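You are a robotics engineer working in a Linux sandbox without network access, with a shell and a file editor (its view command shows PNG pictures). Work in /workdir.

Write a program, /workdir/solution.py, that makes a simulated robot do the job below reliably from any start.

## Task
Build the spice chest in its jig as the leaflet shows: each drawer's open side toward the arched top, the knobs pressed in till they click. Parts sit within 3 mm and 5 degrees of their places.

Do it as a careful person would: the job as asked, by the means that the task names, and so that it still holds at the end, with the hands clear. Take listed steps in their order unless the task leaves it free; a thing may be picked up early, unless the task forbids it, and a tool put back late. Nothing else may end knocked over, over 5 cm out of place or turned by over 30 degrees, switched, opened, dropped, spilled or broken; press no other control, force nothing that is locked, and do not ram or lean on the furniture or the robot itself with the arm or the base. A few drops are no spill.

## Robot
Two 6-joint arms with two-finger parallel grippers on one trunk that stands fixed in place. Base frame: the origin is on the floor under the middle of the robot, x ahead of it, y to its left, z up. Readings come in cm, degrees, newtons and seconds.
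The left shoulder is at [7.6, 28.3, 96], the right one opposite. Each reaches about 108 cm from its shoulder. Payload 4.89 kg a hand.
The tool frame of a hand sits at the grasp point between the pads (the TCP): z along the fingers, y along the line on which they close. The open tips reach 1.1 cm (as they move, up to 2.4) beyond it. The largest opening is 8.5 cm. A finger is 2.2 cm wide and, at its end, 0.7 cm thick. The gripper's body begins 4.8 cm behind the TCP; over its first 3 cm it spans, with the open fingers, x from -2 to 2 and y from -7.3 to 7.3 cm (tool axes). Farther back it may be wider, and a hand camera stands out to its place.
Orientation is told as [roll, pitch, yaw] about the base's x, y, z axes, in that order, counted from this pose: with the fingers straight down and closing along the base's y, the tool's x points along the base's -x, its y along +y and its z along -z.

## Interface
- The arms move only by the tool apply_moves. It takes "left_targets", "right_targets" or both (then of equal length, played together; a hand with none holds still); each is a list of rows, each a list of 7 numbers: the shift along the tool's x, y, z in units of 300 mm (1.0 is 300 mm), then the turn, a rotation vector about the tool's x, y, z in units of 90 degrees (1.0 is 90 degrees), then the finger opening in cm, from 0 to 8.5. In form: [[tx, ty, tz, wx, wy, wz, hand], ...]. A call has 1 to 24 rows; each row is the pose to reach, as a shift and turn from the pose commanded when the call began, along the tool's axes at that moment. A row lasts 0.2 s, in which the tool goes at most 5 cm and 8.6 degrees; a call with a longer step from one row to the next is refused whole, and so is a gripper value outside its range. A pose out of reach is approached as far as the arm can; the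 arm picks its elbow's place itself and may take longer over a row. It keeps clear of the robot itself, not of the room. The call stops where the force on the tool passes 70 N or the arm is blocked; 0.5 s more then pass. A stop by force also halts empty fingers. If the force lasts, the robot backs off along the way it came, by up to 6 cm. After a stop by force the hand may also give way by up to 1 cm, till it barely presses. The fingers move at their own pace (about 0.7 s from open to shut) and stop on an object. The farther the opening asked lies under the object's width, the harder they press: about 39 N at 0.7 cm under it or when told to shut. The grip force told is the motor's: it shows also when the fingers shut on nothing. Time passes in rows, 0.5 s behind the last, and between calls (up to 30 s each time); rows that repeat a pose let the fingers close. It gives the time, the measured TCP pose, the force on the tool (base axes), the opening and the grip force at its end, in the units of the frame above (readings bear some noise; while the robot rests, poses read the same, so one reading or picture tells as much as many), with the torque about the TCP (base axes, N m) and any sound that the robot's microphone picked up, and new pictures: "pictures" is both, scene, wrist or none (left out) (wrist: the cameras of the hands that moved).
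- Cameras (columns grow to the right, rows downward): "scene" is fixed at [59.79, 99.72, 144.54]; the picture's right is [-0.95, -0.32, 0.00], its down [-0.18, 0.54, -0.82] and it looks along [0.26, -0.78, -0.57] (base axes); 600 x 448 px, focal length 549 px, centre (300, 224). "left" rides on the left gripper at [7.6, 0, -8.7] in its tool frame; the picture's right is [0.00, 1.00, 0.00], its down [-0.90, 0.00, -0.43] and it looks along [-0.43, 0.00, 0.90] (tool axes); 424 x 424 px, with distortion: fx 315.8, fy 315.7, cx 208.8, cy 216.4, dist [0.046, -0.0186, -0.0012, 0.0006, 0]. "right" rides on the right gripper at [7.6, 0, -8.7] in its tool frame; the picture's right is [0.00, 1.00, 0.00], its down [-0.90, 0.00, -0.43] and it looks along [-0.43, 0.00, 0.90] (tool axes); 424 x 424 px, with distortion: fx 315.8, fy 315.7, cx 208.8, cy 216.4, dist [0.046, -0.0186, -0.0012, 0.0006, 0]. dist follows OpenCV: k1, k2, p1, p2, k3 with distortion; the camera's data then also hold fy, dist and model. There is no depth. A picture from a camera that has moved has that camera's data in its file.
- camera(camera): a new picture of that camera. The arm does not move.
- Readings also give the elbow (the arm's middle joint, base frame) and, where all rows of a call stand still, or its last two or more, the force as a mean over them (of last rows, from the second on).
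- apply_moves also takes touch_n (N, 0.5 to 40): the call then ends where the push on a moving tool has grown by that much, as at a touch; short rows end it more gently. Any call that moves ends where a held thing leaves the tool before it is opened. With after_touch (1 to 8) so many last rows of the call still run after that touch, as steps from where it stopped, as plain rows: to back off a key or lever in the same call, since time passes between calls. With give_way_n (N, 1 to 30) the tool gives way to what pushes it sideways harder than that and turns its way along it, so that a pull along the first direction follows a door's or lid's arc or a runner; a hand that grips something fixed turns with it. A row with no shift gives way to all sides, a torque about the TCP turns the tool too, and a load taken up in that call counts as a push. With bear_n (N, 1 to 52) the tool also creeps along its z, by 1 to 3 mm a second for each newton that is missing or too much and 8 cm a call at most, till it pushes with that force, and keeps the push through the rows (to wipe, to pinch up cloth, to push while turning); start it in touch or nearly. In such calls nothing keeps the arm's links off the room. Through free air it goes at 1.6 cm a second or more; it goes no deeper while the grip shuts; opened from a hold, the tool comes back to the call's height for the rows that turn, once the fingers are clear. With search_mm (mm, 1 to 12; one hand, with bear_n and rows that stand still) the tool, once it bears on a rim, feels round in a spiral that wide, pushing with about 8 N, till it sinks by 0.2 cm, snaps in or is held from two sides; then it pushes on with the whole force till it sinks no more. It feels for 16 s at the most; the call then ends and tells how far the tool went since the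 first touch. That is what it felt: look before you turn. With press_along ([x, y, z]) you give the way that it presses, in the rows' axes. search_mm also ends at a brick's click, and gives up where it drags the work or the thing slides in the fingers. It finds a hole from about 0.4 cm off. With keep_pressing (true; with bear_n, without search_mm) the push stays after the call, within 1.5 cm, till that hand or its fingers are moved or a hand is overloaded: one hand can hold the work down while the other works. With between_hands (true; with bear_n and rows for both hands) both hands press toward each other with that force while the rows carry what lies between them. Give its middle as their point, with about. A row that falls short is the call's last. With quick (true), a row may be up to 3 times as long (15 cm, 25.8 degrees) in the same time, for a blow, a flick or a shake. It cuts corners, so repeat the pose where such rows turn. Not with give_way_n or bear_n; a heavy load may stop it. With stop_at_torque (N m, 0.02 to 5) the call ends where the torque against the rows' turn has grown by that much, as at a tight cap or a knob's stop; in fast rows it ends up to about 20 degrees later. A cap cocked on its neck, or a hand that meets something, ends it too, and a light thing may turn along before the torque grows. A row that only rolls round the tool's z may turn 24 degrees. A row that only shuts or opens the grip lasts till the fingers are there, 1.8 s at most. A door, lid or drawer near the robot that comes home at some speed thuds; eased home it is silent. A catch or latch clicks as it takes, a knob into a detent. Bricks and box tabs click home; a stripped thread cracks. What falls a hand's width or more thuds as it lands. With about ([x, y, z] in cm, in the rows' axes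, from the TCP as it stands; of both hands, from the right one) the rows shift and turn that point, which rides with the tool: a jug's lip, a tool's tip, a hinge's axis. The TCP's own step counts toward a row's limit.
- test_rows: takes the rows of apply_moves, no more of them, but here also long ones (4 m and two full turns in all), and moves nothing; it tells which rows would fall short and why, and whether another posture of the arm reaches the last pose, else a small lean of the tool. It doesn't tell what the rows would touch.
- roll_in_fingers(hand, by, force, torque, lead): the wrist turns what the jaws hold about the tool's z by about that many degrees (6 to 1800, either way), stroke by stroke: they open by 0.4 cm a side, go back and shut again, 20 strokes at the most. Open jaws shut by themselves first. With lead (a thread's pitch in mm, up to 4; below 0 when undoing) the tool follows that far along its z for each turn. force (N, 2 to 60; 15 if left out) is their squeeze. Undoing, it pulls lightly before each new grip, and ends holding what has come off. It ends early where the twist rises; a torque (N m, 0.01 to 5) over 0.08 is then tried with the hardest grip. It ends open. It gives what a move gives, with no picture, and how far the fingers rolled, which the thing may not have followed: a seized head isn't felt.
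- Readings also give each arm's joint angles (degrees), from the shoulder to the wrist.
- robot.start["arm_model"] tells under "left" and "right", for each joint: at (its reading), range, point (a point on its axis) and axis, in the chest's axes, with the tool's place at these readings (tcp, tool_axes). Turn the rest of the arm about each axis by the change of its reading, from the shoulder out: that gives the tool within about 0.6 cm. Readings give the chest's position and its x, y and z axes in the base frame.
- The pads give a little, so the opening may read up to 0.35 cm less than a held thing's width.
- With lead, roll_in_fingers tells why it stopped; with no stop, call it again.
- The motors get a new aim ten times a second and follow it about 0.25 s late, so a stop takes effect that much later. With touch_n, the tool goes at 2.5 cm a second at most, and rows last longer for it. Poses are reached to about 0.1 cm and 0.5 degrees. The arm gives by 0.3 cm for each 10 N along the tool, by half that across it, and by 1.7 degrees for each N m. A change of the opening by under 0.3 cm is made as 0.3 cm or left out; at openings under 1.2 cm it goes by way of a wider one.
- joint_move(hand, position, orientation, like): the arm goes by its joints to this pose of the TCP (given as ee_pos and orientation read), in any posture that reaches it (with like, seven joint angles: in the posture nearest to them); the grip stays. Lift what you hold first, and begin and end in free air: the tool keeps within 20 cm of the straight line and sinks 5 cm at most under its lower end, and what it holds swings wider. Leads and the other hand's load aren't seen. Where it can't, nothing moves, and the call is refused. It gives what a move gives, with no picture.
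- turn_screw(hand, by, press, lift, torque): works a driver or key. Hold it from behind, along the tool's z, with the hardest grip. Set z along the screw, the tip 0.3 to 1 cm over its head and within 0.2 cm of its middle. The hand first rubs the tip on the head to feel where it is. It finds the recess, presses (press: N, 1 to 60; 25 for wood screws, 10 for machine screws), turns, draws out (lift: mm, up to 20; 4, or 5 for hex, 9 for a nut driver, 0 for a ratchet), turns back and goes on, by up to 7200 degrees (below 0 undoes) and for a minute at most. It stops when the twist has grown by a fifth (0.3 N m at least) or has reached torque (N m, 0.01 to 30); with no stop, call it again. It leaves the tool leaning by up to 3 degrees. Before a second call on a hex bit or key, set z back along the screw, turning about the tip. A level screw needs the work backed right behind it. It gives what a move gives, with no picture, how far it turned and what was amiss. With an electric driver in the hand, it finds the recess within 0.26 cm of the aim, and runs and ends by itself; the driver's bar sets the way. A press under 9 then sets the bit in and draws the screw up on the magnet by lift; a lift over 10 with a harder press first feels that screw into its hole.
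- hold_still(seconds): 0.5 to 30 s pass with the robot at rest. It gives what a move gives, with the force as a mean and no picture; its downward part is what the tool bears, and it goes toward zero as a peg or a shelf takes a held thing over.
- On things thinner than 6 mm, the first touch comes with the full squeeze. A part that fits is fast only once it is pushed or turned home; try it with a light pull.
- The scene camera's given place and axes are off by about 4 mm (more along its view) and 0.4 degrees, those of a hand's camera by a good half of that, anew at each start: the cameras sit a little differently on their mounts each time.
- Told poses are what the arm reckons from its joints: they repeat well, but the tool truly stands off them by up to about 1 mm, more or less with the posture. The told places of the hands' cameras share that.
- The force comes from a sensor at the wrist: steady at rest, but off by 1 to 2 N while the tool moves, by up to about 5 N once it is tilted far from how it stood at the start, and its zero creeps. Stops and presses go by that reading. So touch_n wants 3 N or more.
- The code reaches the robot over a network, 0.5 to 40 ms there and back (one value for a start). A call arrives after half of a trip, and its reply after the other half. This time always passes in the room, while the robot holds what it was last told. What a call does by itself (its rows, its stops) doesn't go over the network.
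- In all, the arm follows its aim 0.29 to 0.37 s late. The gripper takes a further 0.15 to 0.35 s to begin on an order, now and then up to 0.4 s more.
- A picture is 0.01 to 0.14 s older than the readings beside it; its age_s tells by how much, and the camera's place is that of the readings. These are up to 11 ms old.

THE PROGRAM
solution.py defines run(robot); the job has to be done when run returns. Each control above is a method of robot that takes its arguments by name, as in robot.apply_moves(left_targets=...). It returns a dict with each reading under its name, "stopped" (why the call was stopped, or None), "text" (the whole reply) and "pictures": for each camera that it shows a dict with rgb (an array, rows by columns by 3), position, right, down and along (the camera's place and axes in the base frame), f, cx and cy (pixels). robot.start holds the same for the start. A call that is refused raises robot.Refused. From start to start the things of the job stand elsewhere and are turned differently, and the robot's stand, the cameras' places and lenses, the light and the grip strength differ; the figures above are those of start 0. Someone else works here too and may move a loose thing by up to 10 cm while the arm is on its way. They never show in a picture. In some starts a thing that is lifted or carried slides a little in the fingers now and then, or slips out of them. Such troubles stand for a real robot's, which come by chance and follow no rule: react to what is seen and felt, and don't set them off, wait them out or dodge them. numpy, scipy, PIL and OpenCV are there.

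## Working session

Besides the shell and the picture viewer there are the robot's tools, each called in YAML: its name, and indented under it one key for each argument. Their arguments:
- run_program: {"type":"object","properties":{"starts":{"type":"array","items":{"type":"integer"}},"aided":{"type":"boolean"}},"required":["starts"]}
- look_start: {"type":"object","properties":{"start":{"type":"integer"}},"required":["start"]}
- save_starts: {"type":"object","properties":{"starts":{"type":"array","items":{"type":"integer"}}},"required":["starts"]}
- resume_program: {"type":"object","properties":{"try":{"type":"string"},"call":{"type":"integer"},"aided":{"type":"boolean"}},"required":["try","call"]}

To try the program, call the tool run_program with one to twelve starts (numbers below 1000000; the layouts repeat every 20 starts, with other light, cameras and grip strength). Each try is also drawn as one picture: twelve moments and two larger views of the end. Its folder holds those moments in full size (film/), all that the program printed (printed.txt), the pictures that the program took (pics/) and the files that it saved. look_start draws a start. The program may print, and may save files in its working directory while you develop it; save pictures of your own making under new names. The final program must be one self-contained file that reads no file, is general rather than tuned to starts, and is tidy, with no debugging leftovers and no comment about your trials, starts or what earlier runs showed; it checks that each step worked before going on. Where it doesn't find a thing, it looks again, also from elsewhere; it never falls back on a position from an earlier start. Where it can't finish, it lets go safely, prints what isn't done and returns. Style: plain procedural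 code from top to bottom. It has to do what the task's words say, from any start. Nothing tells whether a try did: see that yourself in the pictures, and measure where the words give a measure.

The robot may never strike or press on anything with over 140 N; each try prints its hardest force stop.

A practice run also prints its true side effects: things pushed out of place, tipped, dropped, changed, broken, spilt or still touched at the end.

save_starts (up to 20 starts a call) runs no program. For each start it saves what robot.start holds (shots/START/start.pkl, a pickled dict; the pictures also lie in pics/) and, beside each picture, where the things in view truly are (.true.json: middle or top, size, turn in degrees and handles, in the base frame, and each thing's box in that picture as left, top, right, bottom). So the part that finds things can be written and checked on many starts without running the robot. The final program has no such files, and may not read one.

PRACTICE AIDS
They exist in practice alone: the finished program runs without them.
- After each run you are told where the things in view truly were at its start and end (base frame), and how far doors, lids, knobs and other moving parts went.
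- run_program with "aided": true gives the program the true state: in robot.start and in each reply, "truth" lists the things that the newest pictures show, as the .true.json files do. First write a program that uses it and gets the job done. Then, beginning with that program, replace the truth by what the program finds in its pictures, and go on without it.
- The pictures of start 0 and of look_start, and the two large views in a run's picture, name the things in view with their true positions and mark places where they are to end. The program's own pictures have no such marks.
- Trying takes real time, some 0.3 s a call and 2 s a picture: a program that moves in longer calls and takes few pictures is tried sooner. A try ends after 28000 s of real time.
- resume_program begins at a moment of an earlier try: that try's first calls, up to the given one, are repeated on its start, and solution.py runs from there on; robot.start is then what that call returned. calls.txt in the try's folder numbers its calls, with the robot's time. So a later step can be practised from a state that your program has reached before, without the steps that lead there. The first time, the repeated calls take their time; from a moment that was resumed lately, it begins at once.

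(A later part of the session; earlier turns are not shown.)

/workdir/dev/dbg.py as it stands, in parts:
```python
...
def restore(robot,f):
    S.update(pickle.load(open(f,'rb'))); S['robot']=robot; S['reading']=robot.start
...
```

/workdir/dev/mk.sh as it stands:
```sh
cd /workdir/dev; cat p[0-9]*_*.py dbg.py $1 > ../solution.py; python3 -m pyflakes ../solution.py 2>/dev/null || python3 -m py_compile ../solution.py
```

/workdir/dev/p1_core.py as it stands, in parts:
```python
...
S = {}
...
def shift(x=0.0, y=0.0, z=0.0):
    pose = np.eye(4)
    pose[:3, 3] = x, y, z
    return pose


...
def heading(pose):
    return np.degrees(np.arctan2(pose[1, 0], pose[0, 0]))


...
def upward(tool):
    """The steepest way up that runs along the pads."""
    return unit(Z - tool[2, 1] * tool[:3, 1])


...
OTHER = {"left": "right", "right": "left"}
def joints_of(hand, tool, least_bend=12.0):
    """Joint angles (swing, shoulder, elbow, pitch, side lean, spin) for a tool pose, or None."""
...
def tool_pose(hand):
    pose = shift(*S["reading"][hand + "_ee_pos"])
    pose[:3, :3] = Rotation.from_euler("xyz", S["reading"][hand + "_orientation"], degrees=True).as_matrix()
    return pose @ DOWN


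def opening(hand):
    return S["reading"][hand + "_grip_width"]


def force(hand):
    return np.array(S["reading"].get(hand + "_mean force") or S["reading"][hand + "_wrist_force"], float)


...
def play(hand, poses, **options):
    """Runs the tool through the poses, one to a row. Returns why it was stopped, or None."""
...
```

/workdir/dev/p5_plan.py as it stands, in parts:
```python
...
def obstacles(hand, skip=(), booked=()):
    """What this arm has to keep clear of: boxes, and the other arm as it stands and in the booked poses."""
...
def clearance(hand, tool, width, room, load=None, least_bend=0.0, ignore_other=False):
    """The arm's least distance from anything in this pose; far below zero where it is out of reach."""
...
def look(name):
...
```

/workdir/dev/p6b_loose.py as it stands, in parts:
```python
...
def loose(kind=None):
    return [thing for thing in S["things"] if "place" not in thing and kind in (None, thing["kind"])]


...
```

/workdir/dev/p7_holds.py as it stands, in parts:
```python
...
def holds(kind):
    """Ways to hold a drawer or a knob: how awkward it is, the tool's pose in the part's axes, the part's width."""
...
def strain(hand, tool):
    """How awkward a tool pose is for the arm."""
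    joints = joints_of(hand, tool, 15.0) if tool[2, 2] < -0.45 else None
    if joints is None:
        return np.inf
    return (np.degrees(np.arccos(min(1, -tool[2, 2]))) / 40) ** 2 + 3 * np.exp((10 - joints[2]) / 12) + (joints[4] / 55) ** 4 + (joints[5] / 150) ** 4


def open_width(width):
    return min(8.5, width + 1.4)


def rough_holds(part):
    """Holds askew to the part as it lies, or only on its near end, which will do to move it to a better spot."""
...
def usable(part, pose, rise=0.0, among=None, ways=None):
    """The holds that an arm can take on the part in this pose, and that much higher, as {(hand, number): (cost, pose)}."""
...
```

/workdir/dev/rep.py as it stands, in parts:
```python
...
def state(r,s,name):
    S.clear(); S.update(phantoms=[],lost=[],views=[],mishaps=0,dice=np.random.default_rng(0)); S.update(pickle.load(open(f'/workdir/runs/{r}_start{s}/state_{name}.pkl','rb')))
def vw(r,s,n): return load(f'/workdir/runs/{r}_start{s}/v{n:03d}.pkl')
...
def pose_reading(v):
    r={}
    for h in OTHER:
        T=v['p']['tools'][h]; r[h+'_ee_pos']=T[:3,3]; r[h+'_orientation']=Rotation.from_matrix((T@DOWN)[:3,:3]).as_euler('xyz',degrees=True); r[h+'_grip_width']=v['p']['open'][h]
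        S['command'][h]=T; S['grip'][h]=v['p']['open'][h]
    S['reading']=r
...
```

```bash
cd /workdir/dev; cat p6b_loose.py; cat /tmp/t22.py; cat dbg.py res.py drop.py rep.py safe.py
```

```text
# ---------------------------------------------------------------- finding loose parts

KIT = {"block": 1, "drawer": 6, "knob": 6}


def make(kind, pose, *against):
    return board(kind, pose, *against) if kind in BOARDS else {"drawer": drawer, "knob": knob, "block": block}[kind](pose, *against)


def rests(kind):
    """The ways in which a part lies on level ground, in groups of one height, the usual one first."""
    if kind == "knob":
        return [(1.2, [shift(z=max(KNOB @ (-np.cos(tilt), np.sin(tilt)))) @ turn(Y, np.degrees(tilt)) for tilt in np.radians([90, 74, 0, 180, 115, 142])])]
    if kind == "block":
        return [(BLOCK[2], [shift(z=BLOCK[2])])]
    if kind == "drawer":
        x, y, z = DRAWER[0], DRAWER[1], DRAWER[2] / 2
        groups = ((z, [np.eye(4), turn(X, 180)]), (y, [turn(X, 90), turn(X, -90)]), (x, [turn(Y, 90), turn(Y, -90)]))
        return [(2 * half, [shift(z=half) @ way @ shift(z=z) for way in ways]) for half, ways in groups]
    _, half, height = BOARDS[kind]
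    return [(2 * half, [shift(z=half) @ turn(X, way) @ shift(z=height / 2) for way in (90, -90)])]


def loose(kind=None):
    return [thing for thing in S["things"] if "place" not in thing and kind in (None, thing["kind"])]


def ground(points):
    """The height of whatever lies under these points: the bench, a level fixture, the block or the chest's frame."""
    heights = np.full(points.shape[:-1], BENCH)
    chest = [box((-END_X - 0.5, -SIDE_Y - 0.5, 0), (END_X + 0.5, SIDE_Y + 0.5, CHEST_HEIGHT), S["back"]["pose"])] * (len(S["placed"]) >= len(RACK_ORDER))
    for pose, half in [*(b for name, b in S["fixtures"].items() if name != "unseen"), *map(hull_of, loose("block")), *chest]:
        if pose[2, 2] > 0.999:
            over = np.all(np.abs(carry(inverse(pose), points)[..., :2]) < half[:2], -1)
            heights[over] = np.maximum(heights[over], pose[2, 3] + half[2])
    return heights


def around(thing):
    """All else that may screen the thing from a camera."""
    fixtures = {"pose": np.eye(4), "boxes": [b for name, b in S["fixtures"].items() if name in ("leaflet", "rack")]}
    return [fixtures, S["back"]] + [other if other["kind"] in BOARDS else dict(other, boxes=[other["hull"]])
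                                    for other in S["things"] if other is not thing]


def spun(thing, degrees):
    """The thing's pose turned about the upright through its middle, or through a knob's head."""
    pivot = shift(*(thing["pose"] if thing["kind"] == "knob" else hull_of(thing)[0])[:3, 3])
    return pivot @ turn(Z, degrees) @ inverse(pivot) @ thing["pose"]


def refit(views, thing, far=0.6, turns=(-8, -4, 0, 4, 8), least=40, good=0.57):
    """Fits a loose thing to the pictures near where it is thought to lie. Returns whether it is there."""
    others, before = around(thing), thing["pose"]
    search(views, thing, others, [spun(thing, degrees) for degrees in turns], (far * X, far * Y), 0.15)
    height, tilt = (0.05, 0.3) if len(views) < 2 else (0.15, 1.0)
    tilt = 8.0 if thing["kind"] == "knob" else tilt
    thing["spread"] = spread(0.5, 0.5, height, tilt, tilt, 6.0, inverse(thing["pose"]))
    fit(views, [thing], (3, 2, 1.5), others, loose=0.1 * len(views))
    if thing["score"] > good and thing["seen"] > least:
        return True
    thing["pose"] = before
    return False


def opens(views, thing, normal, inner, outer, limit):
    """Votes on whether a face has an opening, in which its inner points look darker than its outer ones."""
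    votes, points = 0, carry(thing["pose"], [inner, outer])
    for view in views:
        seen, pixels = visible(view, points, boxes_of(around(thing)))
        if seen.all(0).sum() > 3 and unit(camera_pose(view)[:3, 3] - points[0].mean(0)) @ thing["pose"][:3, :3] @ normal > 0.27:
            inside, outside = sample(view["rgb"], pixels[:, seen.all(0)])[..., 2] + 1.0
            votes += 1 if np.median(inside / outside) < limit else -1
    return votes


def orient(views, thing):
    """Turns a drawer's pose so that its hole and its open side are where they show, and notes the axis still in doubt."""
    _, y, height = DRAWER
    votes = sum(end * opens(views, thing, end * Z, circle(0, 0, z, 0.1), circle(0, 0, z, 0.9), 0.75) for end, z in ((1, 0), (-1, -height)))
    if votes < 0:
        thing["pose"] = thing["pose"] @ shift(z=-height) @ turn(Y, 180)
    if votes == 0 and thing.get("doubt", 2) == 2:
        thing["doubt"] = 2
        return
    strips = {side: [[(x, side * y, z) for x in np.linspace(-2.4, 2.4, 9)] for z in (-1.7, -0.7)] for side in (1, -1)}
    votes = sum(side * opens(views, thing, side * Y, *strips[side], 0.83) for side in strips)
    thing["pose"] = thing["pose"] @ turn(Z, 180 * (votes < 0))
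    thing["doubt"] = None if votes or thing.get("doubt", 2) is None else 1


def overlap(thing, other):
    """Whether the two would stand in one another."""
    a, b = ((body["pose"] if body["kind"] == "knob" else hull_of(body)[0])[:3, 3] for body in (thing, other))
    return any(np.all(np.abs(carry(inverse(middle), point)) < half + 0.3) for point, (middle, half) in ((a, hull_of(other)), (b, hull_of(thing))))


def find_loose(views, kind):
    """Adds the things of this kind that show in the pictures and are not known yet."""
    radius, far, grain, yaws = {"knob": (0.8, 0.8, 0.2, range(0, 360, 15)), "drawer": (2.2, 2.4, 0.4, range(0, 180, 10))}.get(
        kind, (3.2, 4.0, 0.5, range(0, 180, 4)))
    points = map_points(0.0)
    floor = ground(points)
    screens = [S["fixtures"]["leaflet"]] + [hull_of(thing) for thing in S["things"] if thing["kind"] != kind]
    steps = np.arange(-4.5, 4.6, MAP_STEP)
    away = np.hypot(*np.meshgrid(steps, steps))
    disc, ring = (part / part.sum() for part in (away < radius + 0.1, (away > 3.0) & (away < 4.5)))
    for height, ways in rests(kind):
        cuts = [level_map(views, kind, floor + part * height, screens) > 0 for part in ((1.0,) if kind == "knob" else (1.0, 0.6, 0.2))]
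        level = np.mean(cuts, 0, np.float32) * cuts[0] * (points[..., 0] > 60)
        level = cv2.GaussianBlur(cv2.filter2D(level, -1, disc - ring * (kind == "knob")), (0, 0), 0.8 * radius)
        for _ in range(16):
            for known in loose():
                middle, half = hull_of(known)
                if known["kind"] == kind or kind == "drawer":
                    over = np.abs(carry(inverse(middle), points + middle[2, 3] * Z)) - half
                    level[np.all(over < 0.6 * radius, -1)] = -1
            i, j = np.unravel_index(np.argmax(level), level.shape)
            if level[i, j] < 0.45 or not missing(kind):
                break
            level[np.linalg.norm(points - points[i, j], axis=2) < 1.4 * radius] = -1
            spot = shift(*points[i, j, :2], floor[i, j])
            seeing = [view for view in views if visible(view, lifted(spot, height)[None, :3, 3])[0][0]]
            thing = make(kind, spot)
            others = around(thing)
            poses = [spot @ turn(Z, yaw) @ way for way in ways[:None if kind == "knob" else 1] for yaw in yaws[:1 if kind == "knob" and abs(way[2, 2]) > 0.9 else None]]
            search(seeing, thing, others, poses, (far * X, far * Y), grain)
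            if kind != "knob":
                search(seeing, thing, others, [spun(thing, yaw) for yaw in (-4, -2, 0, 2, 4)], (0.3 * X, 0.3 * Y), 0.15)
            if kind == "drawer":
                orient(seeing, thing)
            found = refit(seeing, thing, 0.15, (0,), 40 if kind == "knob" else 100, 0.57 if len(seeing) > 1 else 0.68)
            dbg("find", kind, found, thing["score"], thing["seen"], len(seeing), thing["pose"][:3, 3], heading(thing["pose"]), thing["pose"][2, 2])  #DBG
            taken = S["things"] + (S["phantoms"] if found and thing["score"] < 0.78 else [])
            if found and not any(overlap(thing, known) for known in taken):
                S["things"].append(thing)


def update(views):
    """Brings what is known of the loose things up to date with these pictures."""
    for thing in loose():
        if thing["kind"] in KIT:
            seeing = [view for view in views if visible(view, hull_of(thing)[0][None, :3, 3], boxes_of(around(thing)))[0][0]]
            if seeing and not refit(seeing, thing) and thing["seen"] > 60:
                dbg("gone", thing["kind"], thing["pose"][:3, 3], thing["score"], thing["seen"])  #DBG
                forget(thing)
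    for kind in KIT:
        if missing(kind):
            find_loose(views, kind)
    for thing in loose("drawer"):
        orient(views, thing)


def missing(kind):
    return KIT.get(kind, RACK_ORDER.count(kind)) - sum(thing["kind"] == kind for thing in S["things"])


def forget(thing):
    S["things"] = [other for other in S["things"] if other is not thing]


def lose(part):
    if not any(part is held for held in S["held"].values()):
        forget(part)
        S["lost"].append(part)


def look_over(kinds):
    """Looks over the bench from one place after another, till all things of these kinds are found."""
    views = []
    for hand, x, y, yaw in (("right", -10, -8, 30), ("right", 10, -20, 30), ("right", 12, -42, -10), ("right", -8, -42, -10),
                            ("left", -12, 8, -30), ("right", 20, -30, 0), ("left", -4, -25, -50), ("right", 0, -30, 60),
                            ("right", 4, -40, -50), ("left", 8, 5, -20), ("left", 0, 35, 0), ("right", 0, 0, 45)):
        x, y, yaw = (x, y, yaw) + S["dice"].normal(size=3) * (2, 2, 8) * min(S["mishaps"], 4)
        view = look_at(hand, carry(S["back"]["pose"], (x, y, 0)), 42.0, (yaw,), (30, 40, 50) if len(views) < 4 else (15, 28, 40, 50))
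        views += [view] if view else []
        if len(views) >= 4:
            update(views[-4:])
            if not any(missing(kind) for kind in kinds):
                break


def find_again(views, part):
    """Finds the part afresh in the pictures; what was known of it stays only if it fits better. None if it doesn't show."""
    forget(part)
    known, middle = list(S["things"]), hull_of(part)[0][:3, 3]
    update(views)
    fresh = [thing for thing in loose(part["kind"]) if not any(thing is old for old in known)]
    if refit(views, part) and all(part["score"] > thing["score"] + 0.05 for thing in S["things"] if overlap(part, thing) and thing["kind"] == part["kind"]):
        for thing in fresh:
            if overlap(part, thing):
                forget(thing)
        S["things"].append(part)
        if part["kind"] == "drawer":
            orient(views, part)
        return part
    return min(fresh, key=lambda thing: np.linalg.norm(hull_of(thing)[0][:3, 3] - middle), default=None)


def inspect(part):
    """Takes close pictures of the part till they settle how it lies, and returns it as found."""
    middle, kind = hull_of(part)[0][:3, 3], part["kind"]
    views, found = [], None
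    for _ in range(4):
        axis = part["pose"][:3, 2 if kind == "knob" or found and part["doubt"] == 2 else 1]
        if kind == "knob":
            wish = (lambda sight: 2 * abs(sight[2] - 0.65) + abs(sight @ axis)) if views else (lambda sight: 2 * (1 - sight[2]))
        else:
            wish = lambda sight: 3 * max(0.0, 0.6 - abs(sight @ axis)) + 2 * abs(sight[2] - 0.75)
        view = look_closely(middle, wish, views, [hull_of(thing) for thing in S["things"] if thing is not part])
        if view is None:
            break
        views.append(view)
        found = find_again(views, part)
        if found:
            part = found
            if np.linalg.norm(hull_of(part)[0][:3, 3] - middle) > 4.0:
                middle, views = hull_of(part)[0][:3, 3], []
            elif len(views) > 1 if kind == "knob" else part["doubt"] is None:
                break
        elif len(views) > 1:
            break
    if not found:
        S["phantoms"].append(part)
        lose(part)
        raise Trouble(f"the {kind} was not made out where it lay")
    return part
exec(open('/workdir/dev/rep.py').read())
def travel(h,g): print('   travel',h,g[:3,3].round(1),'tilt',round(np.degrees(np.arccos(-g[2,2])))); raise Trouble('stop')
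def set_grip(h,w): pass
for a in sys.argv[1:]:
    r,s,n,k=a.split(':'); state(r,s,k); QUIET[0]=True; n=int(n)
    vs=[vw(r,s,n-k) for k in (2,1,0)]
    if S['lost']: part=S['lost'][0]
    else:
        part=loose(open_places()[0])[0]; forget(part)
    kind=part['kind']; t0=time.time(); pose_reading(vs[-1])
    find_fallen(vs,kind,part['pose']); f=S['things'][-1]; print(s,kind,round(f['score'],2),hull_of(f)[0][:3,3].round(1),f['pose'][:3,1].round(2),f'{time.time()-t0:.0f}s'); t0=time.time()
    QUIET[0]=False
    try: take_anyhow(f)
    except Trouble as t: print('   ',t)
    print(f'   {time.time()-t0:.0f}s')
import pickle, time
np.set_printoptions(precision=2,suppress=True,linewidth=200)
_n=[0]
_log=open('log.txt','w')
def dbg(*a):
    def f(x):
        if isinstance(x,(float,np.floating)): return f'{x:.2f}'
        if isinstance(x,(list,tuple)): return '('+' '.join(map(f,x))+')'
        return str(x)
    print(f"{S['reading']['time']:.0f}s p{_n[0]}",*map(f,a),flush=True,file=_log)
def keep(view,picture):
    _n[0]+=1
    p=dict(picture); p['hand']=view['name']; p['tools']={k:tool_pose(k) for k in OTHER}; p['open']={k:opening(k) for k in OTHER}
    p['mount']=dict(S['mount']); p['things']=[(t['kind'],t['pose']) for t in S['things']]; p['back']=S['back']['pose'] if 'back' in S else None
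    pickle.dump(p,open(f'v{_n[0]:03d}.pkl','wb')); view['n']=_n[0]
def checkpoint(name):
    pickle.dump({k:v for k,v in S.items() if k not in('robot','reading')},open(f'state_{name}.pkl','wb'))
    dbg('CHECKPOINT',name)
def restore(robot,f):
    S.update(pickle.load(open(f,'rb'))); S['robot']=robot; S['reading']=robot.start
def attempt0(step,*a):
    for k in range(4):
        try: return step(*a)
        except Trouble as t:
            dbg('TROUBLE',t,S['reading']['stopped'])
            if any(p is not None for p in S['held'].values()): raise
    raise Trouble('gave up')
# dev only: goes on from a saved state with a lost part, till that part is placed
def run(robot):
    restore(robot,RES); S.setdefault('phantoms',[])
    for hand in OTHER: S['command'][hand]=tool_pose(hand); S['grip'][hand]=min(8.5,opening(hand))
    if not S['lost']: lose(loose(open_places()[0])[0])
    n=len(S['placed'])+MORE
    try: keep_at(lambda: next_step() or len(S['placed'])>=n and all(p['sure'] for p in S['placed'].values())); dbg('DONE')
    except Trouble as t: dbg('GAVE UP',t)
# dev only: lets parts fall at chosen moments, so that the recovery can be practised
_play=play
_D={'rows':0}
def _plan_drop():
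    rng=np.random.default_rng(int(abs(S['robot'].start['left_ee_pos'][0]*1000+S['robot'].start['right_ee_pos'][1]*100))+SALT)
    return [(int(rng.choice(p)), int(rng.integers(*DROP_ROWS))) for p in DROP_PARTS]
def play(hand,poses,**o):
    if 'plan' not in _D: _D['plan']=_plan_drop(); dbg('DROP PLAN',_D['plan'])
    part=S['held'][hand]
    moving=apart(poses[-1],S['command'][hand])[0]>0.5
    if part is None or not _D['plan'] or len(S['placed'])<_D['plan'][0][0] or not moving: return _play(hand,poses,**o)
    r=_D['plan'][0][1]
    if _D['rows']+len(poses)<=r:
        _D['rows']+=len(poses); return _play(hand,poses,**o)
    n=max(0,r-_D['rows']); _D['plan'].pop(0); _D['rows']=0
    poses=(poses+poses[-1:]*4)[:n+4]; w=opening(hand)+0.5
    if len(poses)>24: _play(hand,poses[:-24]); poses=poses[-24:]
    steps=[inverse(S['command'][hand])@p for p in poses]
    rows=[[*(s[:3,3]/30),*(rotvec(s)/90),min(8.5,w) if i>=len(steps)-4 else 0.0] for i,s in enumerate(steps)]
    S['reading']=S['robot'].apply_moves(**{hand+'_targets':np.array(rows).tolist()}); S['command'][hand]=poses[-1]
    part['pose']=tool_pose(hand)@inverse(part['grasp'])
    dbg('DROPPED',part['kind'],S['reading'].get('heard'),tool_pose(hand)[:3,3])
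    raise Trouble('a part slipped out of the fingers')
_seek=seek
def seek(part):
    _D['k']=_D.get('k',0)+1; checkpoint('lost%d'%_D['k'])
    return _seek(part)
exec(open('/workdir/dev/sim.py').read())
def dbg(*a):
    def f(x):
        if isinstance(x,(float,np.floating)): return f'{x:.2f}'
        if isinstance(x,(list,tuple)): return '('+' '.join(map(f,x))+')'
        return str(x)
    if not QUIET[0]: print(*map(f,a))
QUIET=[False]
def state(r,s,name):
    S.clear(); S.update(phantoms=[],lost=[],views=[],mishaps=0,dice=np.random.default_rng(0)); S.update(pickle.load(open(f'/workdir/runs/{r}_start{s}/state_{name}.pkl','rb')))
def vw(r,s,n): return load(f'/workdir/runs/{r}_start{s}/v{n:03d}.pkl')
def crop(v,bodies,pt,half=45,sc=4):
    im=draw(v,bodies,sc); c=423-project(v,np.array([pt]))[0]; x,y=np.clip(c,half,424-half).astype(int)
    return im[(y-half)*sc:(y+half)*sc,(x-half)*sc:(x+half)*sc]
def pose_reading(v):
    r={}
    for h in OTHER:
        T=v['p']['tools'][h]; r[h+'_ee_pos']=T[:3,3]; r[h+'_orientation']=Rotation.from_matrix((T@DOWN)[:3,:3]).as_euler('xyz',degrees=True); r[h+'_grip_width']=v['p']['open'][h]
        S['command'][h]=T; S['grip'][h]=v['p']['open'][h]
    S['reading']=r
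def held_from(v,kind,hand,against):
    T=v['p']['tools'][hand]
    p=min([p for k,p in v['p']['things'] if k==kind],key=lambda p:np.linalg.norm(p[:3,3]-T[:3,3]))
    part=make(kind,p,against); part['grasp']=inverse(p)@T; S['held'][hand]=part; return part
_run=run
def run(robot):
    try: _run(robot)
    except BaseException as e:
        import traceback
        dbg('CRASH',repr(e)); traceback.print_exc(file=open('tb.txt','w'))
```

```bash
cd /workdir/dev; ls /workdir/runs/037_start223 | head -50; W=170 sh lg.sh 037_start223 "plan rough" "GAVE" | head -30; cat lg.sh sum.sh
```

```text
calls.txt
film
film.png
log.txt
pics
printed.txt
solution.py
state_1.pkl
state_10.pkl
state_11.pkl
state_12.pkl
state_2.pkl
state_3.pkl
state_4.pkl
state_5.pkl
state_6.pkl
state_7.pkl
state_8.pkl
state_9.pkl
state_survey.pkl
v001.pkl
v002.pkl
v003.pkl
v004.pkl
v005.pkl
v006.pkl
v007.pkl
v008.pkl
v009.pkl
v010.pkl
v011.pkl
v012.pkl
v013.pkl
v014.pkl
v015.pkl
v016.pkl
v017.pkl
v018.pkl
v019.pkl
v020.pkl
v021.pkl
v022.pkl
v023.pkl
v024.pkl
v025.pkl
v026.pkl
v027.pkl
v028.pkl
v029.pkl
v030.pkl
742s p133 plan rough drawer right [108.76 -25.98 81.2] 2.74 7.56
748s p134 before pick drawer right 0.97 184.00 [-0.04 -0.01 0.02] [0.15 -0.02 0.09]
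754s p134 EVENT None stopped in row 3 (right hand): the held thing left the tool; the commanded pose is now the measured one [108.17 -26.24 80.24] 4.79
754s p134 TROUBLE a part slipped out of the fingers stopped in row 3 (right hand): the held thing left the tool; the commanded pose is now the measured one
757s p134 pairing ((50.00))
762s p135 find drawer True 0.99 191.00 1 [125.07 -25.27 76.37] 16.39 -0.00
772s p137 find drawer True 0.77 346.00 2 [124.82 -25.25 76.44] 16.03 -0.00
772s p137 pairing ((50.00))
772s p137 pushes ()
772s p137 TROUBLE the drawer cannot be taken as it lies None
790s p140 PLACED drawer [2.85 7.7] 0.00 0.00 [0.02 -0.12 -0.] [-0. -0. -0.06]
790s p140 find drawer True 0.92 524.00 3 [124.84 -25.27 76.44] 16.25 0.00
790s p140 seek drawer True 3
790s p140 pairing ((50.00))
795s p141 find drawer True 0.83 299.00 1 [124.86 -25.21 76.37] 16.09 0.00
802s p142 find drawer True 0.85 341.00 2 [124.84 -25.24 76.43] 16.21 0.00
807s p143 find drawer True 0.89 477.00 3 [124.85 -25.25 76.43] 16.15 0.00
815s p144 find drawer True 0.84 776.00 4 [124.88 -25.24 76.42] 16.10 -0.00
815s p144 pairing ((50.00))
815s p144 pushes ()
815s p144 TROUBLE the drawer cannot be taken as it lies None
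833s p147 PLACED drawer [2.85 7.7] 0.00 0.00 [0.02 -0.12 -0.] [-0. -0. -0.06]
833s p147 find drawer True 0.88 717.00 3 [124.97 -25.25 76.38] 16.38 -0.00
833s p147 seek drawer True 3
833s p147 pairing ((50.00))
840s p148 find drawer True 0.82 299.00 1 [124.87 -25.22 76.37] 16.17 0.00
847s p149 find drawer True 0.84 341.00 2 [124.84 -25.25 76.42] 16.28 0.00
854s p150 find drawer True 0.79 639.00 3 [124.86 -25.24 76.4] 16.13 -0.00
854s p150 pairing ((50.00))
854s p150 pushes ()
# lg.sh run [from-pattern] [to-pattern]: log without the noise
grep -v "find .* False" /workdir/runs/$1/log.txt | sed 's/  */ /g; s/\[ /[/g; s/ \]/]/g' | awk -v a="${2:-.}" -v b="${3:-zzzz}" '$0~a{f=1} f{print} f&&$0~b{exit}' | cut -c1-${W:-190}
for d in /workdir/runs/$1_start*; do n=$(basename $d); echo "== $n: $(grep -c CHECKPOINT $d/log.txt) steps $(tail -1 $d/log.txt | cut -c1-70) $(grep -c 'probe [1-9]' $d/log.txt) reprobes $(grep -c ' press ' $d/log.txt) presses $(grep -c 'plan rough' $d/log.txt) rough $(grep -c 'via \[' $d/log.txt) via"; sh /workdir/dev/lg.sh $n | grep "TROUBLE\|DROPPED\|probe [3-9]\|EVENT\|seek" | grep -v "EVENT snap" | sed 's/stopped in row.*//; s/ None$//' | cut -c1-130 | head -${2:-8}; done
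```

```bash
cd /workdir/runs; for d in 03[2-7]_start*; do grep -A3 "plan rough" $d/log.txt | grep "plan rough\|gripped\|EVENT" | sed 's/  */ /g' | cut -c1-120 | sed "s/^/$d /"; done | head -70
```

```text
032_start201 739s p131 plan rough drawer right [115.33 -45.8 81.2 ] 5.83 4.80
032_start201 752s p132 gripped 4.80 [ 1.48 -2.56 -0.24] [0.18 0.07 0.32] [-0.03 0. -0.01]
032_start201 1132s p183 plan rough knob right [ 89.77 -26.07 75.02] 0.09 3.21
032_start201 1144s p184 gripped 3.20 [ 0.98 -0.79 1.16] [0.09 0.18 0. ] [0. 0.08 0.02]
032_start203 804s p132 plan rough drawer right [108.61 -25.93 81.21] 2.71 7.56
032_start203 816s p133 gripped 4.81 [-0.97 0.26 1.36] [ 0.05 -0.02 -0.01] [0.01 0.02 0.11]
032_start203 1407s p210 plan rough knob right [69.87 -1.33 74.74] 0.70 1.94
032_start203 1424s p211 gripped 1.92 [0.13 0.9 0.23] [-0.11 0.04 0. ] [ 0.01 0.03 -0.02]
032_start204 1301s p201 plan rough knob right [ 86.74 -12.24 75.09] 0.15 3.30
032_start204 1313s p202 gripped 3.23 [0. 1.15 0.49] [-0.18 -0.01 0.02] [0.03 0.01 0.08]
032_start205 1152s p185 plan rough knob right [ 71.53 -14.58 75.04] 0.03 3.21
032_start205 1166s p186 gripped 3.18 [-0.42 0.05 0.04] [-0.04 -0.08 -0.01] [ 0.02 0.03 -0.02]
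032_start206 1056s p169 plan rough knob right [ 73.29 -15.87 74.97] 1.14 3.14
032_start206 1071s p170 gripped 2.55 [0.5 0.7 0.06] [-0.1 0.05 0.01] [0.06 0.07 0.03]
032_start206 1074s p170 EVENT None stopped in row 10 (right hand): the held thing left the tool; the commanded pose is now the measur
032_start206 1103s p175 plan rough knob right [ 73.08 -32.62 74.97] 0.85 3.31
032_start206 1118s p176 gripped 3.26 [0.52 0.23 0.04] [-0.06 0.08 0. ] [-0.02 0. 0.02]
032_start206 1236s p190 plan rough knob right [ 87.91 -12.52 75. ] 1.36 2.87
032_start206 1249s p191 gripped 2.01 [-0.38 -0.3 3.68] [ 0.06 -0.02 0. ] [ 0.03 -0.02 0.44]
032_start207 1300s p202 plan rough knob right [ 68.09 -29.42 75. ] 0.65 3.30
032_start207 1332s p208 plan rough knob right [ 68.09 -29.41 75. ] 0.75 3.31
032_start207 1367s p214 plan rough knob right [ 68.08 -29.43 74.99] 0.82 3.31
032_start207 1380s p215 gripped 3.28 [ 0.51 -0.18 -0.01] [0.04 0.1 0.02] [ 0.06 -0.01 0.02]
032_start209 1075s p181 plan rough knob right [ 88.44 -11.23 75.07] 1.29 3.19
032_start209 1087s p182 gripped 2.48 [-1.03 -7.14 1.21] [-0.07 0.03 -0.08] [-0.02 -0.42 -0.1 ]
032_start209 1203s p196 plan rough knob right [ 74.48 -25.73 75.04] 0.18 3.20
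032_start209 1216s p197 gripped 3.20 [-0.18 -0.02 1.24] [0. 0. 0.02] [-0.05 0. -0.04]
032_start211 1196s p188 plan rough knob right [ 70.03 -39.75 75.09] 1.00 2.87
032_start211 1208s p189 gripped 2.52 [0.49 0.16 0.51] [-0.04 0.09 0.01] [ 0.04 -0.06 0.11]
032_start211 1313s p203 plan rough knob right [ 87.63 -22.14 74.99] 0.10 3.21
032_start211 1325s p204 gripped 3.18 [-0.11 -0.15 1.62] [-0.06 -0.03 0.02] [-0.01 0. 0.05]
034_start200 369s p6 plan rough end left [92.47 56.74 76.82] 6.25 7.20
034_start200 411s p7 gripped 7.20 [-0.02 0.38 -0.18] [-0.03 0. -0.01] [ 0.03 -0.04 -0.01]
035_start87 195s p6 plan rough side left [86.4 26.61 75.12] 8.39 7.90
035_start87 225s p7 gripped 7.87 [-0.63 -0.31 -0.47] [-0.03 -0.11 -0.02] [-0.01 0.02 0.02]
035_start87 269s p11 plan rough side left [72.44 56.73 74.63] 5.08 7.90
035_start87 306s p12 gripped 7.87 [-0.39 0.12 0.47] [-0.05 -0.09 -0.02] [ 0.01 0.02 -0. ]
036_start214 1106s p175 plan rough knob right [ 90.82 -21.12 75.05] 1.33 3.12
036_start214 1124s p176 gripped 2.04 [ 0.03 -0.76 1.07] [ 0.09 0.01 -0.03] [-0.03 0.02 -0.03]
036_start214 1239s p190 plan rough knob right [ 76.35 -30.88 75. ] 1.02 3.19
036_start214 1253s p191 gripped 1.95 [-0.31 -1.5 0.04] [ 0.22 -0.01 -0.01] [ 0.01 -0.01 -0.01]
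036_start215 1150s p184 plan rough knob right [ 92.99 -10.8 75.04] 2.84 3.28
036_start215 1167s p185 gripped 2.55 [-1.73 -0.39 -0.04] [ 0.06 -0.23 -0.02] [ 0.01 -0.03 -0.01]
036_start215 1279s p199 plan rough knob right [ 72.65 -15.18 75.09] 0.22 3.30
036_start215 1292s p200 gripped 2.55 [-3.03 -0.79 6.11] [ 0.12 -0.22 -0.01] [-0.02 0.01 0.38]
036_start218 1233s p193 plan rough knob right [73.49 -5.52 75.03] 0.51 3.28
036_start218 1247s p194 gripped 2.53 [-0.54 -0.18 7.95] [ 0.06 0.1 -0.01] [0.04 0.08 0.54]
036_start218 1361s p208 plan rough knob left [64.92 -8.5 75.07] 0.20 3.30
036_start218 1382s p209 gripped 2.55 [-2.14 0.14 5.6 ] [-0.05 -0.07 -0.01] [-0.1 -0.02 0.4 ]
037_start220 1156s p179 plan rough knob right [ 75.37 -18.06 75.01] 0.68 1.94
037_start220 1171s p180 gripped 1.92 [0.8 0.71 0.88] [-0.08 0.11 0.02] [ 0.05 -0.03 -0.04]
037_start220 1290s p194 plan rough knob right [105.17 -7.58 74.98] 3.30 2.85
037_start220 1302s p195 gripped 2.04 [-2.52 1.34 3.19] [-0.32 -0.03 -0.21] [-0.02 -0.01 -0.06]
037_start223 742s p133 plan rough drawer right [108.76 -25.98 81.2 ] 2.74 7.56
037_start223 754s p134 EVENT None stopped in row 3 (right hand): the held thing left the tool; the commanded pose is now the measured
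037_start224 1212s p192 plan rough knob right [ 86.6 -12.38 75.08] 0.15 3.30
037_start224 1225s p193 gripped 3.23 [ 0.98 -0.76 0.26] [0.11 0.18 0.01] [ 0.03 -0.01 0.02]
037_start225 177s p28 plan rough side right [85.1 -7.73 76.85] 4.77 7.90
037_start225 207s p29 gripped 7.87 [ 0.28 -0.18 -0.02] [-0.01 0.23 0.04] [0.08 0.02 0.09]
037_start225 1440s p206 plan rough knob right [ 71.51 -14.54 75.06] 0.03 3.21
037_start225 1454s p207 gripped 3.20 [ 0.09 -0.11 0.39] [0.02 0.01 0.01] [-0.01 -0.01 0.02]
037_start226 1123s p178 plan rough knob right [ 73.28 -15.68 74.96] 1.14 3.14
037_start226 1138s p179 gripped 2.56 [0.15 0.27 0.81] [-0.05 -0.02 -0.02] [-0.07 0.04 -0.03]
037_start226 1252s p193 plan rough knob right [ 73.09 -32.03 75.05] 1.26 3.31
037_start226 1269s p194 gripped 3.28 [0.21 0.41 0.84] [-0.02 0.05 -0.02] [0.05 0.04 0.04]
037_start229 1051s p179 plan rough knob right [ 88.49 -11.21 75.01] 1.30 3.19
037_start229 1064s p180 gripped 2.03 [0.58 0.56 0.62] [-0.05 0.15 0.01] [0.01 0.04 0.02]
037_start229 1104s p185 plan rough knob right [ 67.17 -15.81 74.63] 1.10 1.94
037_start229 1123s p186 gripped 1.95 [-0.23 0.3 0.19] [-0.03 -0.03 -0.01] [ 0.01 -0.03 -0.01]
037_start229 1237s p200 plan rough knob right [ 74.63 -25.71 75.02] 0.68 3.21
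```

```bash
cd /workdir/dev; W=170 sh lg.sh 037_start223 "CHECKPOINT 12" "plan rough" | head -30; cat sim.py | head -40; cat ov2.py
```

```text
735s p132 CHECKPOINT 12
735s p132 pairing ((50.00))
742s p133 find drawer True 1.00 221.00 1 [108.76 -25.98 81.2] -122.22 1.00
742s p133 pairing ((50.00))
742s p133 plan rough drawer right [108.76 -25.98 81.2] 2.74 7.56
# offline world from the truth files
exec(open('/workdir/dev/off.py').read())
for f in sorted(glob.glob('/workdir/dev/p[5-9]*_*.py')): exec(open(f).read())
import json,time,types
def dbg(*a): pass
def truth(s):
    T={}
    for f in glob.glob(f'/workdir/shots/{s}/pics/*.true.json'):
        for t in json.load(open(f))['things']: T[(t['name'],tuple(t['centre']))]=t
    return list(T.values())
def world(s,jy,leaf=(20,0)):
    st=pickle.load(open(f'/workdir/shots/{s}/start.pkl','rb'))
    begin(types.SimpleNamespace(start=st))
    S['command']['right']=rest_pose('right')
    back=back_board(shift(85,jy,BENCH+BACK_TOP)); S['back']=back
    K={'divider':'divider','side board':'side','end board':'end','notched shelf board':'shelf'}
    for t in truth(s):
        c=t['centre']
        if t['name'] in K: S['things'].append(board(K[t['name']],shift(c[0],c[1],t['foot_top_z'][1])@turn(Z,t['yaw'])))
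        if t['name']=='spice drawer': S['things'].append(drawer(shift(c[0],c[1],81.2)@turn(Z,t['yaw'])))
    S['fixtures'].update(bench=box((59.5,-130,0),(200,130,BENCH)),jig=box((-10.6,-16,-BACK_TOP),(12.5,16,-1.5),back['pose']),back=box((-9.4,-14.4,-BACK_TOP),(12.2,14.4,0),back['pose']),
       leaflet=box((-1.6,-21.5,-9),(30.2,21.5,.3),shift(85+leaf[0],jy+leaf[1],75.3)@turn(Y,-60)))
def jig_y(s):
    v=startview(s,'scene'); S.setdefault('mount',{}); 
    m=is_wood(v)
    sc,j=best_match(level_map([v],[m],76.3),back_pattern,19.0,(0,))
    return j[1,3]
# ov2.py scale cols run:n ... overlay over several runs
exec(open('/workdir/dev/off.py').read())
def bodies_of(v):
    out=[back_board(v['p']['back'])] if v['p']['back'] is not None else []
    for k,p in v['p']['things']: out.append(board(k,p,EITHER) if k in BOARDS else globals()[k](p))
    return out
sc=float(sys.argv[1]); cols=int(sys.argv[2]); ims=[]
for a in sys.argv[3:]:
    r,s,n=a.split(':'); v=load(f'/workdir/runs/{r}_start{s}/v{int(n):03d}.pkl'); S['mount']=v['p']['mount']
    ims.append(draw(v,bodies_of(v) if sc>0 else [],abs(sc)))
grid(ims,cols)
```

```bash
cd /workdir/dev; python3 ov2.py 1.3 2 037:223:133 037:223:134; cat > /tmp/t30.py <<'E'
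exec(open('/workdir/dev/rep.py').read())
state('037',223,'12'); pose_reading(vw('037',223,133))
p=loose('drawer')[0]; print(p['pose'][:3,3],heading(p['pose']))
print({k:(v[0][:3,3].round(1),v[1].round(1)) for k,v in S['fixtures'].items()})
ways=holds('drawer')
room=obstacles('right',[p])
for n,(b,g,w) in enumerate(ways):
    t=p['pose']@g
    c=strain('right',t)
    if c<np.inf: print(n,b,w,round(c,1),'tilt',round(np.degrees(np.arccos(-t[2,2]))),[round(clearance('right',shift(*z*upward(t))@t,ww,room,ignore_other=True),2) for z,ww in ((0,open_width(w)),(0,w),(3,open_width(w)))])
ways=rough_holds(p); picks=usable(p,p['pose'],ways=ways)
for k in sorted(picks,key=lambda k:picks[k][0])[:25]:
    b,g,w=ways[k[1]]; t=p['pose']@g
    print(k,round(picks[k][0],1),round(b,1),round(w,2),'tilt',round(np.degrees(np.arccos(-t[2,2]))),'closing',g[:3,1].round(2),'at',g[:3,3].round(1))
E
python3 /tmp/t30.py
```

```text
[108.946 -26.008  81.103] -121.77995158311322
{'bench': (array([129.8,   0. ,  37. ]), array([ 70.2, 130. ,  37. ])), 'leaflet': (array([116.8,   3.5,  85.3]), array([15.9, 21.5,  4.6])), 'stand': (array([117.6,   3.4,  74.5]), array([12.2, 21.5,  0.8])), 'plate': (array([85.9,  1. , 74.4]), array([11.6, 16. ,  0.4])), 'back': (array([85. ,  1. , 75.6]), array([ 7.9, 13. ,  0.8])), 'arch': (array([95. ,  0.9, 75.6]), array([2.1, 8. , 0.8])), 'near fence': (array([76.3,  1. , 75.2]), array([0.8, 7.9, 0.4])), 'side fences': (array([85. ,  1. , 75.2]), array([ 5. , 14.5,  0.4])), 'far fences': (array([93.6,  0.9, 75.2]), array([ 0.8, 13.7,  0.4])), 'rack': (array([82.4, 30. , 75.2]), array([14.2,  5.2,  1.2]))}
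('right', 1956) 2.8 1.7 7.56 tilt 45 closing [-0.5  -0.87  0.01] at [ 0.5 -0.3 -0.9]
('right', 1946) 3.1 1.7 7.56 tilt 53 closing [-0.5  -0.87  0.01] at [ 0.5 -0.3 -1. ]
('right', 631) 3.1 2.5 7.56 tilt 45 closing [-0.5  -0.87 -0.  ] at [ 0.7 -0.4 -0.6]
('right', 1966) 3.2 1.7 7.56 tilt 38 closing [-0.5  -0.87  0.01] at [ 0.4 -0.2 -0.9]
('right', 1957) 3.2 2.7 7.56 tilt 45 closing [-0.5  -0.87  0.01] at [ 0.8 -0.4 -1.3]
('right', 621) 3.3 2.5 7.56 tilt 38 closing [-0.5  -0.87 -0.  ] at [ 0.6 -0.4 -0.5]
('right', 1967) 3.4 2.7 7.55 tilt 38 closing [-0.5  -0.87  0.01] at [ 0.8 -0.4 -1.2]
('right', 1958) 3.4 2.7 7.56 tilt 45 closing [-0.5  -0.87  0.01] at [ 0.2 -0.1 -0.6]
('right', 641) 3.4 2.5 7.56 tilt 53 closing [-0.5  -0.87 -0.  ] at [ 0.8 -0.5 -0.8]
('right', 632) 3.6 3.5 7.56 tilt 45 closing [-0.5  -0.87 -0.  ] at [ 1.1 -0.6 -1. ]
('right', 1947) 3.6 2.7 7.56 tilt 53 closing [-0.5  -0.87  0.01] at [ 0.8 -0.5 -1.4]
('right', 1936) 3.6 1.7 7.56 tilt 60 closing [-0.5  -0.87  0.01] at [ 0.6 -0.3 -1.1]
('right', 1948) 3.7 2.7 7.56 tilt 53 closing [-0.5  -0.87  0.01] at [ 0.3 -0.2 -0.6]
('right', 633) 3.7 3.5 7.56 tilt 45 closing [-0.5  -0.87 -0.  ] at [ 0.4 -0.3 -0.3]
('right', 2110) 3.7 1.0 5.74 tilt 53 closing [-0.26 -0.97  0.01] at [ 0.7  0.2 -1. ]
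('right', 622) 3.7 3.5 6.52 tilt 38 closing [-0.5  -0.87 -0.  ] at [ 1.2 -0.1 -0.8]
('right', 937) 3.9 1.8 5.73 tilt 53 closing [-0.26 -0.97 -0.  ] at [ 1.   0.1 -0.8]
('right', 642) 3.9 3.5 7.56 tilt 53 closing [-0.5  -0.87 -0.  ] at [ 1.1 -0.6 -1.1]
('right', 919) 3.9 1.8 5.8 tilt 45 closing [-0.26 -0.97 -0.  ] at [ 0.9  0.1 -0.6]
('right', 651) 4.0 2.5 7.56 tilt 60 closing [-0.5  -0.87 -0.  ] at [ 0.9 -0.5 -0.9]
('right', 643) 4.0 3.5 7.56 tilt 53 closing [-0.5  -0.87 -0.  ] at [ 0.6 -0.3 -0.4]
('right', 1961) 4.0 1.7 7.56 tilt 45 closing [ 0.5   0.87 -0.01] at [ 0.5 -0.3 -0.9]
('right', 1490) 4.0 4.0 7.53 tilt 45 closing [-0.97 -0.26  0.  ] at [ 0.3 -1.6  0.1]
('right', 1959) 4.1 4.7 6.77 tilt 45 closing [-0.5  -0.87  0.01] at [ 1.6 -0.5  0.1]
('right', 1937) 4.1 2.7 7.56 tilt 60 closing [-0.5  -0.87  0.01] at [ 0.8 -0.5 -1.5]
```

View /tmp/a.png

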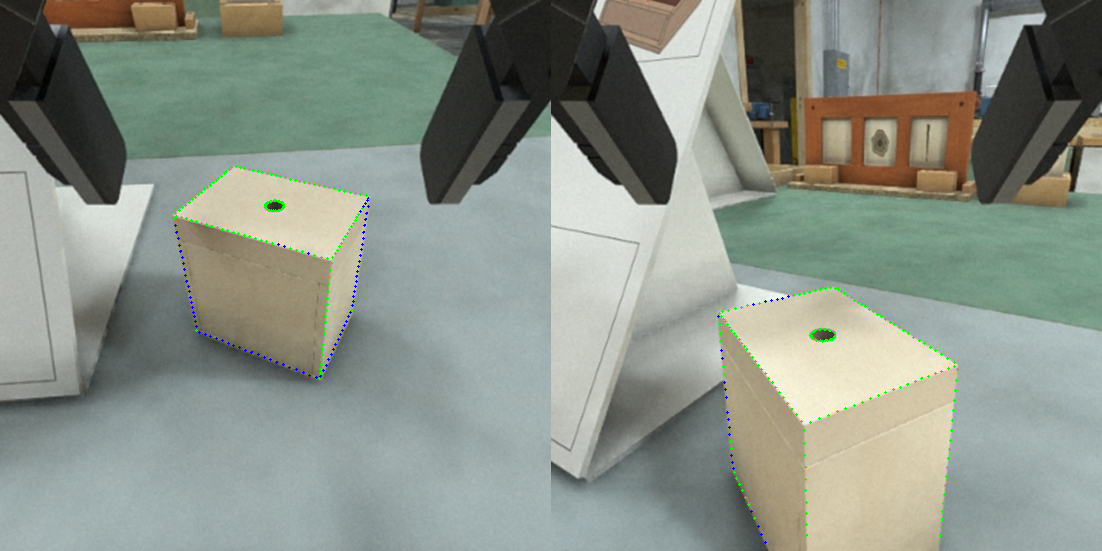

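```bash
cd /workdir/dev; cat > /tmp/t31.py <<'E'
exec(open('/workdir/dev/rep.py').read())
state('037',223,'12'); pose_reading(vw('037',223,133))
p=loose('drawer')[0]; print(S['shoulder'], len(loose('drawer')))
ways=holds('drawer')
room=obstacles('right',[p])
for n,(b,g,w) in enumerate(ways):
    t=p['pose']@g
    j=joints_of('right',t,0.0)
    if j is not None and t[2,2]<0.1: print(n,b,w,j.round(0),'tilt',round(np.degrees(np.arccos(-t[2,2]))),t[:3,2].round(2),t[:3,3].round(1),[round(clearance('right',shift(*z*upward(t))@t,ww,room,ignore_other=True),2) for z,ww in ((0,open_width(w)),(0,w),(3,open_width(w)))])
E
python3 /tmp/t31.py; grep -n "def tip_reach" -A6 p*.py
```

```text
{'left': array([ 6.01, 42.  , 96.01]), 'right': array([  6.01, -42.  ,  96.01])} 1
p3_fit.py:14:def tip_reach(width):
p3_fit.py-15-    """How far the finger tips stand beyond the TCP at this opening."""
p3_fit.py-16-    return np.sqrt(5.715 ** 2 - (width / 2 - 0.6) ** 2) - 3.3
p3_fit.py-17-
p3_fit.py-18-
p3_fit.py-19-def hand_boxes(tool, width):
p3_fit.py-20-    tip = tip_reach(width)
```

```bash
cd /workdir/runs/037_start223; awk '{for(i=1;i<=NF;i++) if($i+0>746 && $i+0<764 && $i ~ /\./) {print; break}}' calls.txt | cut -c1-260 | head -20; ls film; head -3 calls.txt | cut -c1-200
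```

```text
355 748.2 s apply_moves
356 748.2 s camera
357 752.2 s apply_moves
358 753.8 s apply_moves
359 757.2 s apply_moves
360 759.1 s apply_moves
361 761.7 s apply_moves
362 761.7 s camera
00_0s.png
01_42s.png
02_80s.png
03_137s.png
04_195s.png
05_283s.png
06_399s.png
07_555s.png
08_772s.png
09_908s.png
10_1072s.png
11_1241s.png
1 5.2 s apply_moves
2 5.3 s camera
3 8.1 s apply_moves
```

```bash
cd /workdir/dev; cat > stop.py <<'E'
def run(robot):
    restore(robot,'/workdir/runs/037_start223/state_12.pkl')
    for hand in OTHER: S['command'][hand]=tool_pose(hand); S['grip'][hand]=min(8.5,opening(hand))
    print(robot.start['text'][:600])
    look('right')
    play('right',[S['command']['right']]*5); print(opening('right'),force('right')); look('right')
E
sh mk.sh "stop.py"
```

```text
(no output)
```

resume_program:
  try: "037_start223"
  call: 358

```text
start 223: the program ran to its end; ended at 755 s after 3 calls; force stops 0; side effects: chest drawer5 is still touched; picture: runs/038_start223/film.png
truly, at the start (base frame, cm): divider middle [71.1, 26.7, 78.4], turned -74.0 degrees; side board middle [74.8, 27.8, 78.7], turned -74.0 degrees; divider middle [78.6, 28.9, 78.4], turned 106.0 degrees; side board middle [82.3, 30.0, 78.7], turned 106.0 degrees; end board middle [86.1, 31.1, 78.4], turned -74.0 degrees; notched shelf board middle [89.8, 32.1, 78.4], turned -74.0 degrees; end board middle [93.6, 33.2, 78.4], turned 106.0 degrees; spice drawer middle [68.0, -42.8, 77.6], turned 46.0 degrees; spice drawer middle [89.4, -20.0, 77.6], turned 82.0 degrees; spice drawer middle [69.6, -8.8, 77.6], turned 19.0 degrees; spice drawer middle [89.7, -48.3, 77.6], turned 86.0 degrees; spice drawer middle [108.7, -26.0, 77.6], turned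 -122.0 degrees; spice drawer middle [81.9, -47.3, 77.6], turned 85.0 degrees; turned knob middle [92.8, -38.0, 75.0], turned 140.0 degrees; turned knob middle [62.3, -23.7, 75.6], turned 34.0 degrees; turned knob middle [89.5, -32.5, 75.0], turned 149.0 degrees
truly, at the end (base frame, cm): divider middle [85.0, -3.0, 79.9], turned 0.0 degrees; side board middle [85.0, -10.7, 79.5], turned 0.0 degrees; divider middle [85.0, 4.7, 79.9], turned 180.0 degrees; side board middle [85.0, 12.6, 79.5], turned -180.0 degrees; end board middle [79.2, 0.9, 79.9], turned -90.0 degrees; notched shelf board middle [85.0, 0.9, 79.9], turned -90.0 degrees; end board middle [90.8, 0.9, 79.9], turned 90.0 degrees; spice drawer middle [87.8, -6.8, 79.9], turned -90.0 degrees; spice drawer middle [82.1, -6.8, 79.9], turned -90.0 degrees; spice drawer middle [87.9, 0.8, 79.9], turned -90.0 degrees; spice drawer middle [82.1, 8.5, 79.9], turned -90.0 degrees; spice drawer middle [109.5, -25.6, 77.6], turned -152.0 degrees; spice drawer middle [82.2, 0.9, 79.9], turned -90.0 degrees; turned knob middle [92.8, -38.0, 75.0], turned 140.0 degrees; turned knob middle [89.5, -32.5, 75.0], turned 149.0 degrees; arched back board middle [86.8, 0.9, 75.6], turned -90.0 degrees
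time: 753.8
left_ee_pos: [72.38, 1.29, 95.48]
left_orientation: [0.0, -32.5, -40.2]
left_wrist_force: [0.2, 0.5, 0.3]
left_mean force: [0.29, 0.32, 0.07]
left_wrist_torque: [-0.07, 0.03, -0.02]
left_grip_width: 8.47
left_grip_force: 0.2
left_joint angles: [17.9, 31.5, 0.0, 91.6, 153.6, 78.2, -19.1]
left_elbow: [26.89, 34.5, 132.2]
right_ee_pos: [108.18, -26.25, 80.25]
right_orientation: [-0.1, -45.2, 28.1]
right_wrist_force: [-1.9, -0.9, 1.7]
right_mean force: [-1.75, -0.95, 2.51]
right_wrist_torque: [0.0, -0.02, -0.02]
right_grip_width: 4.79
right_grip_force: 23.6
right_joint angles: [-3.8, 7
4.79 [-1.78 -0.79  1.59]
```

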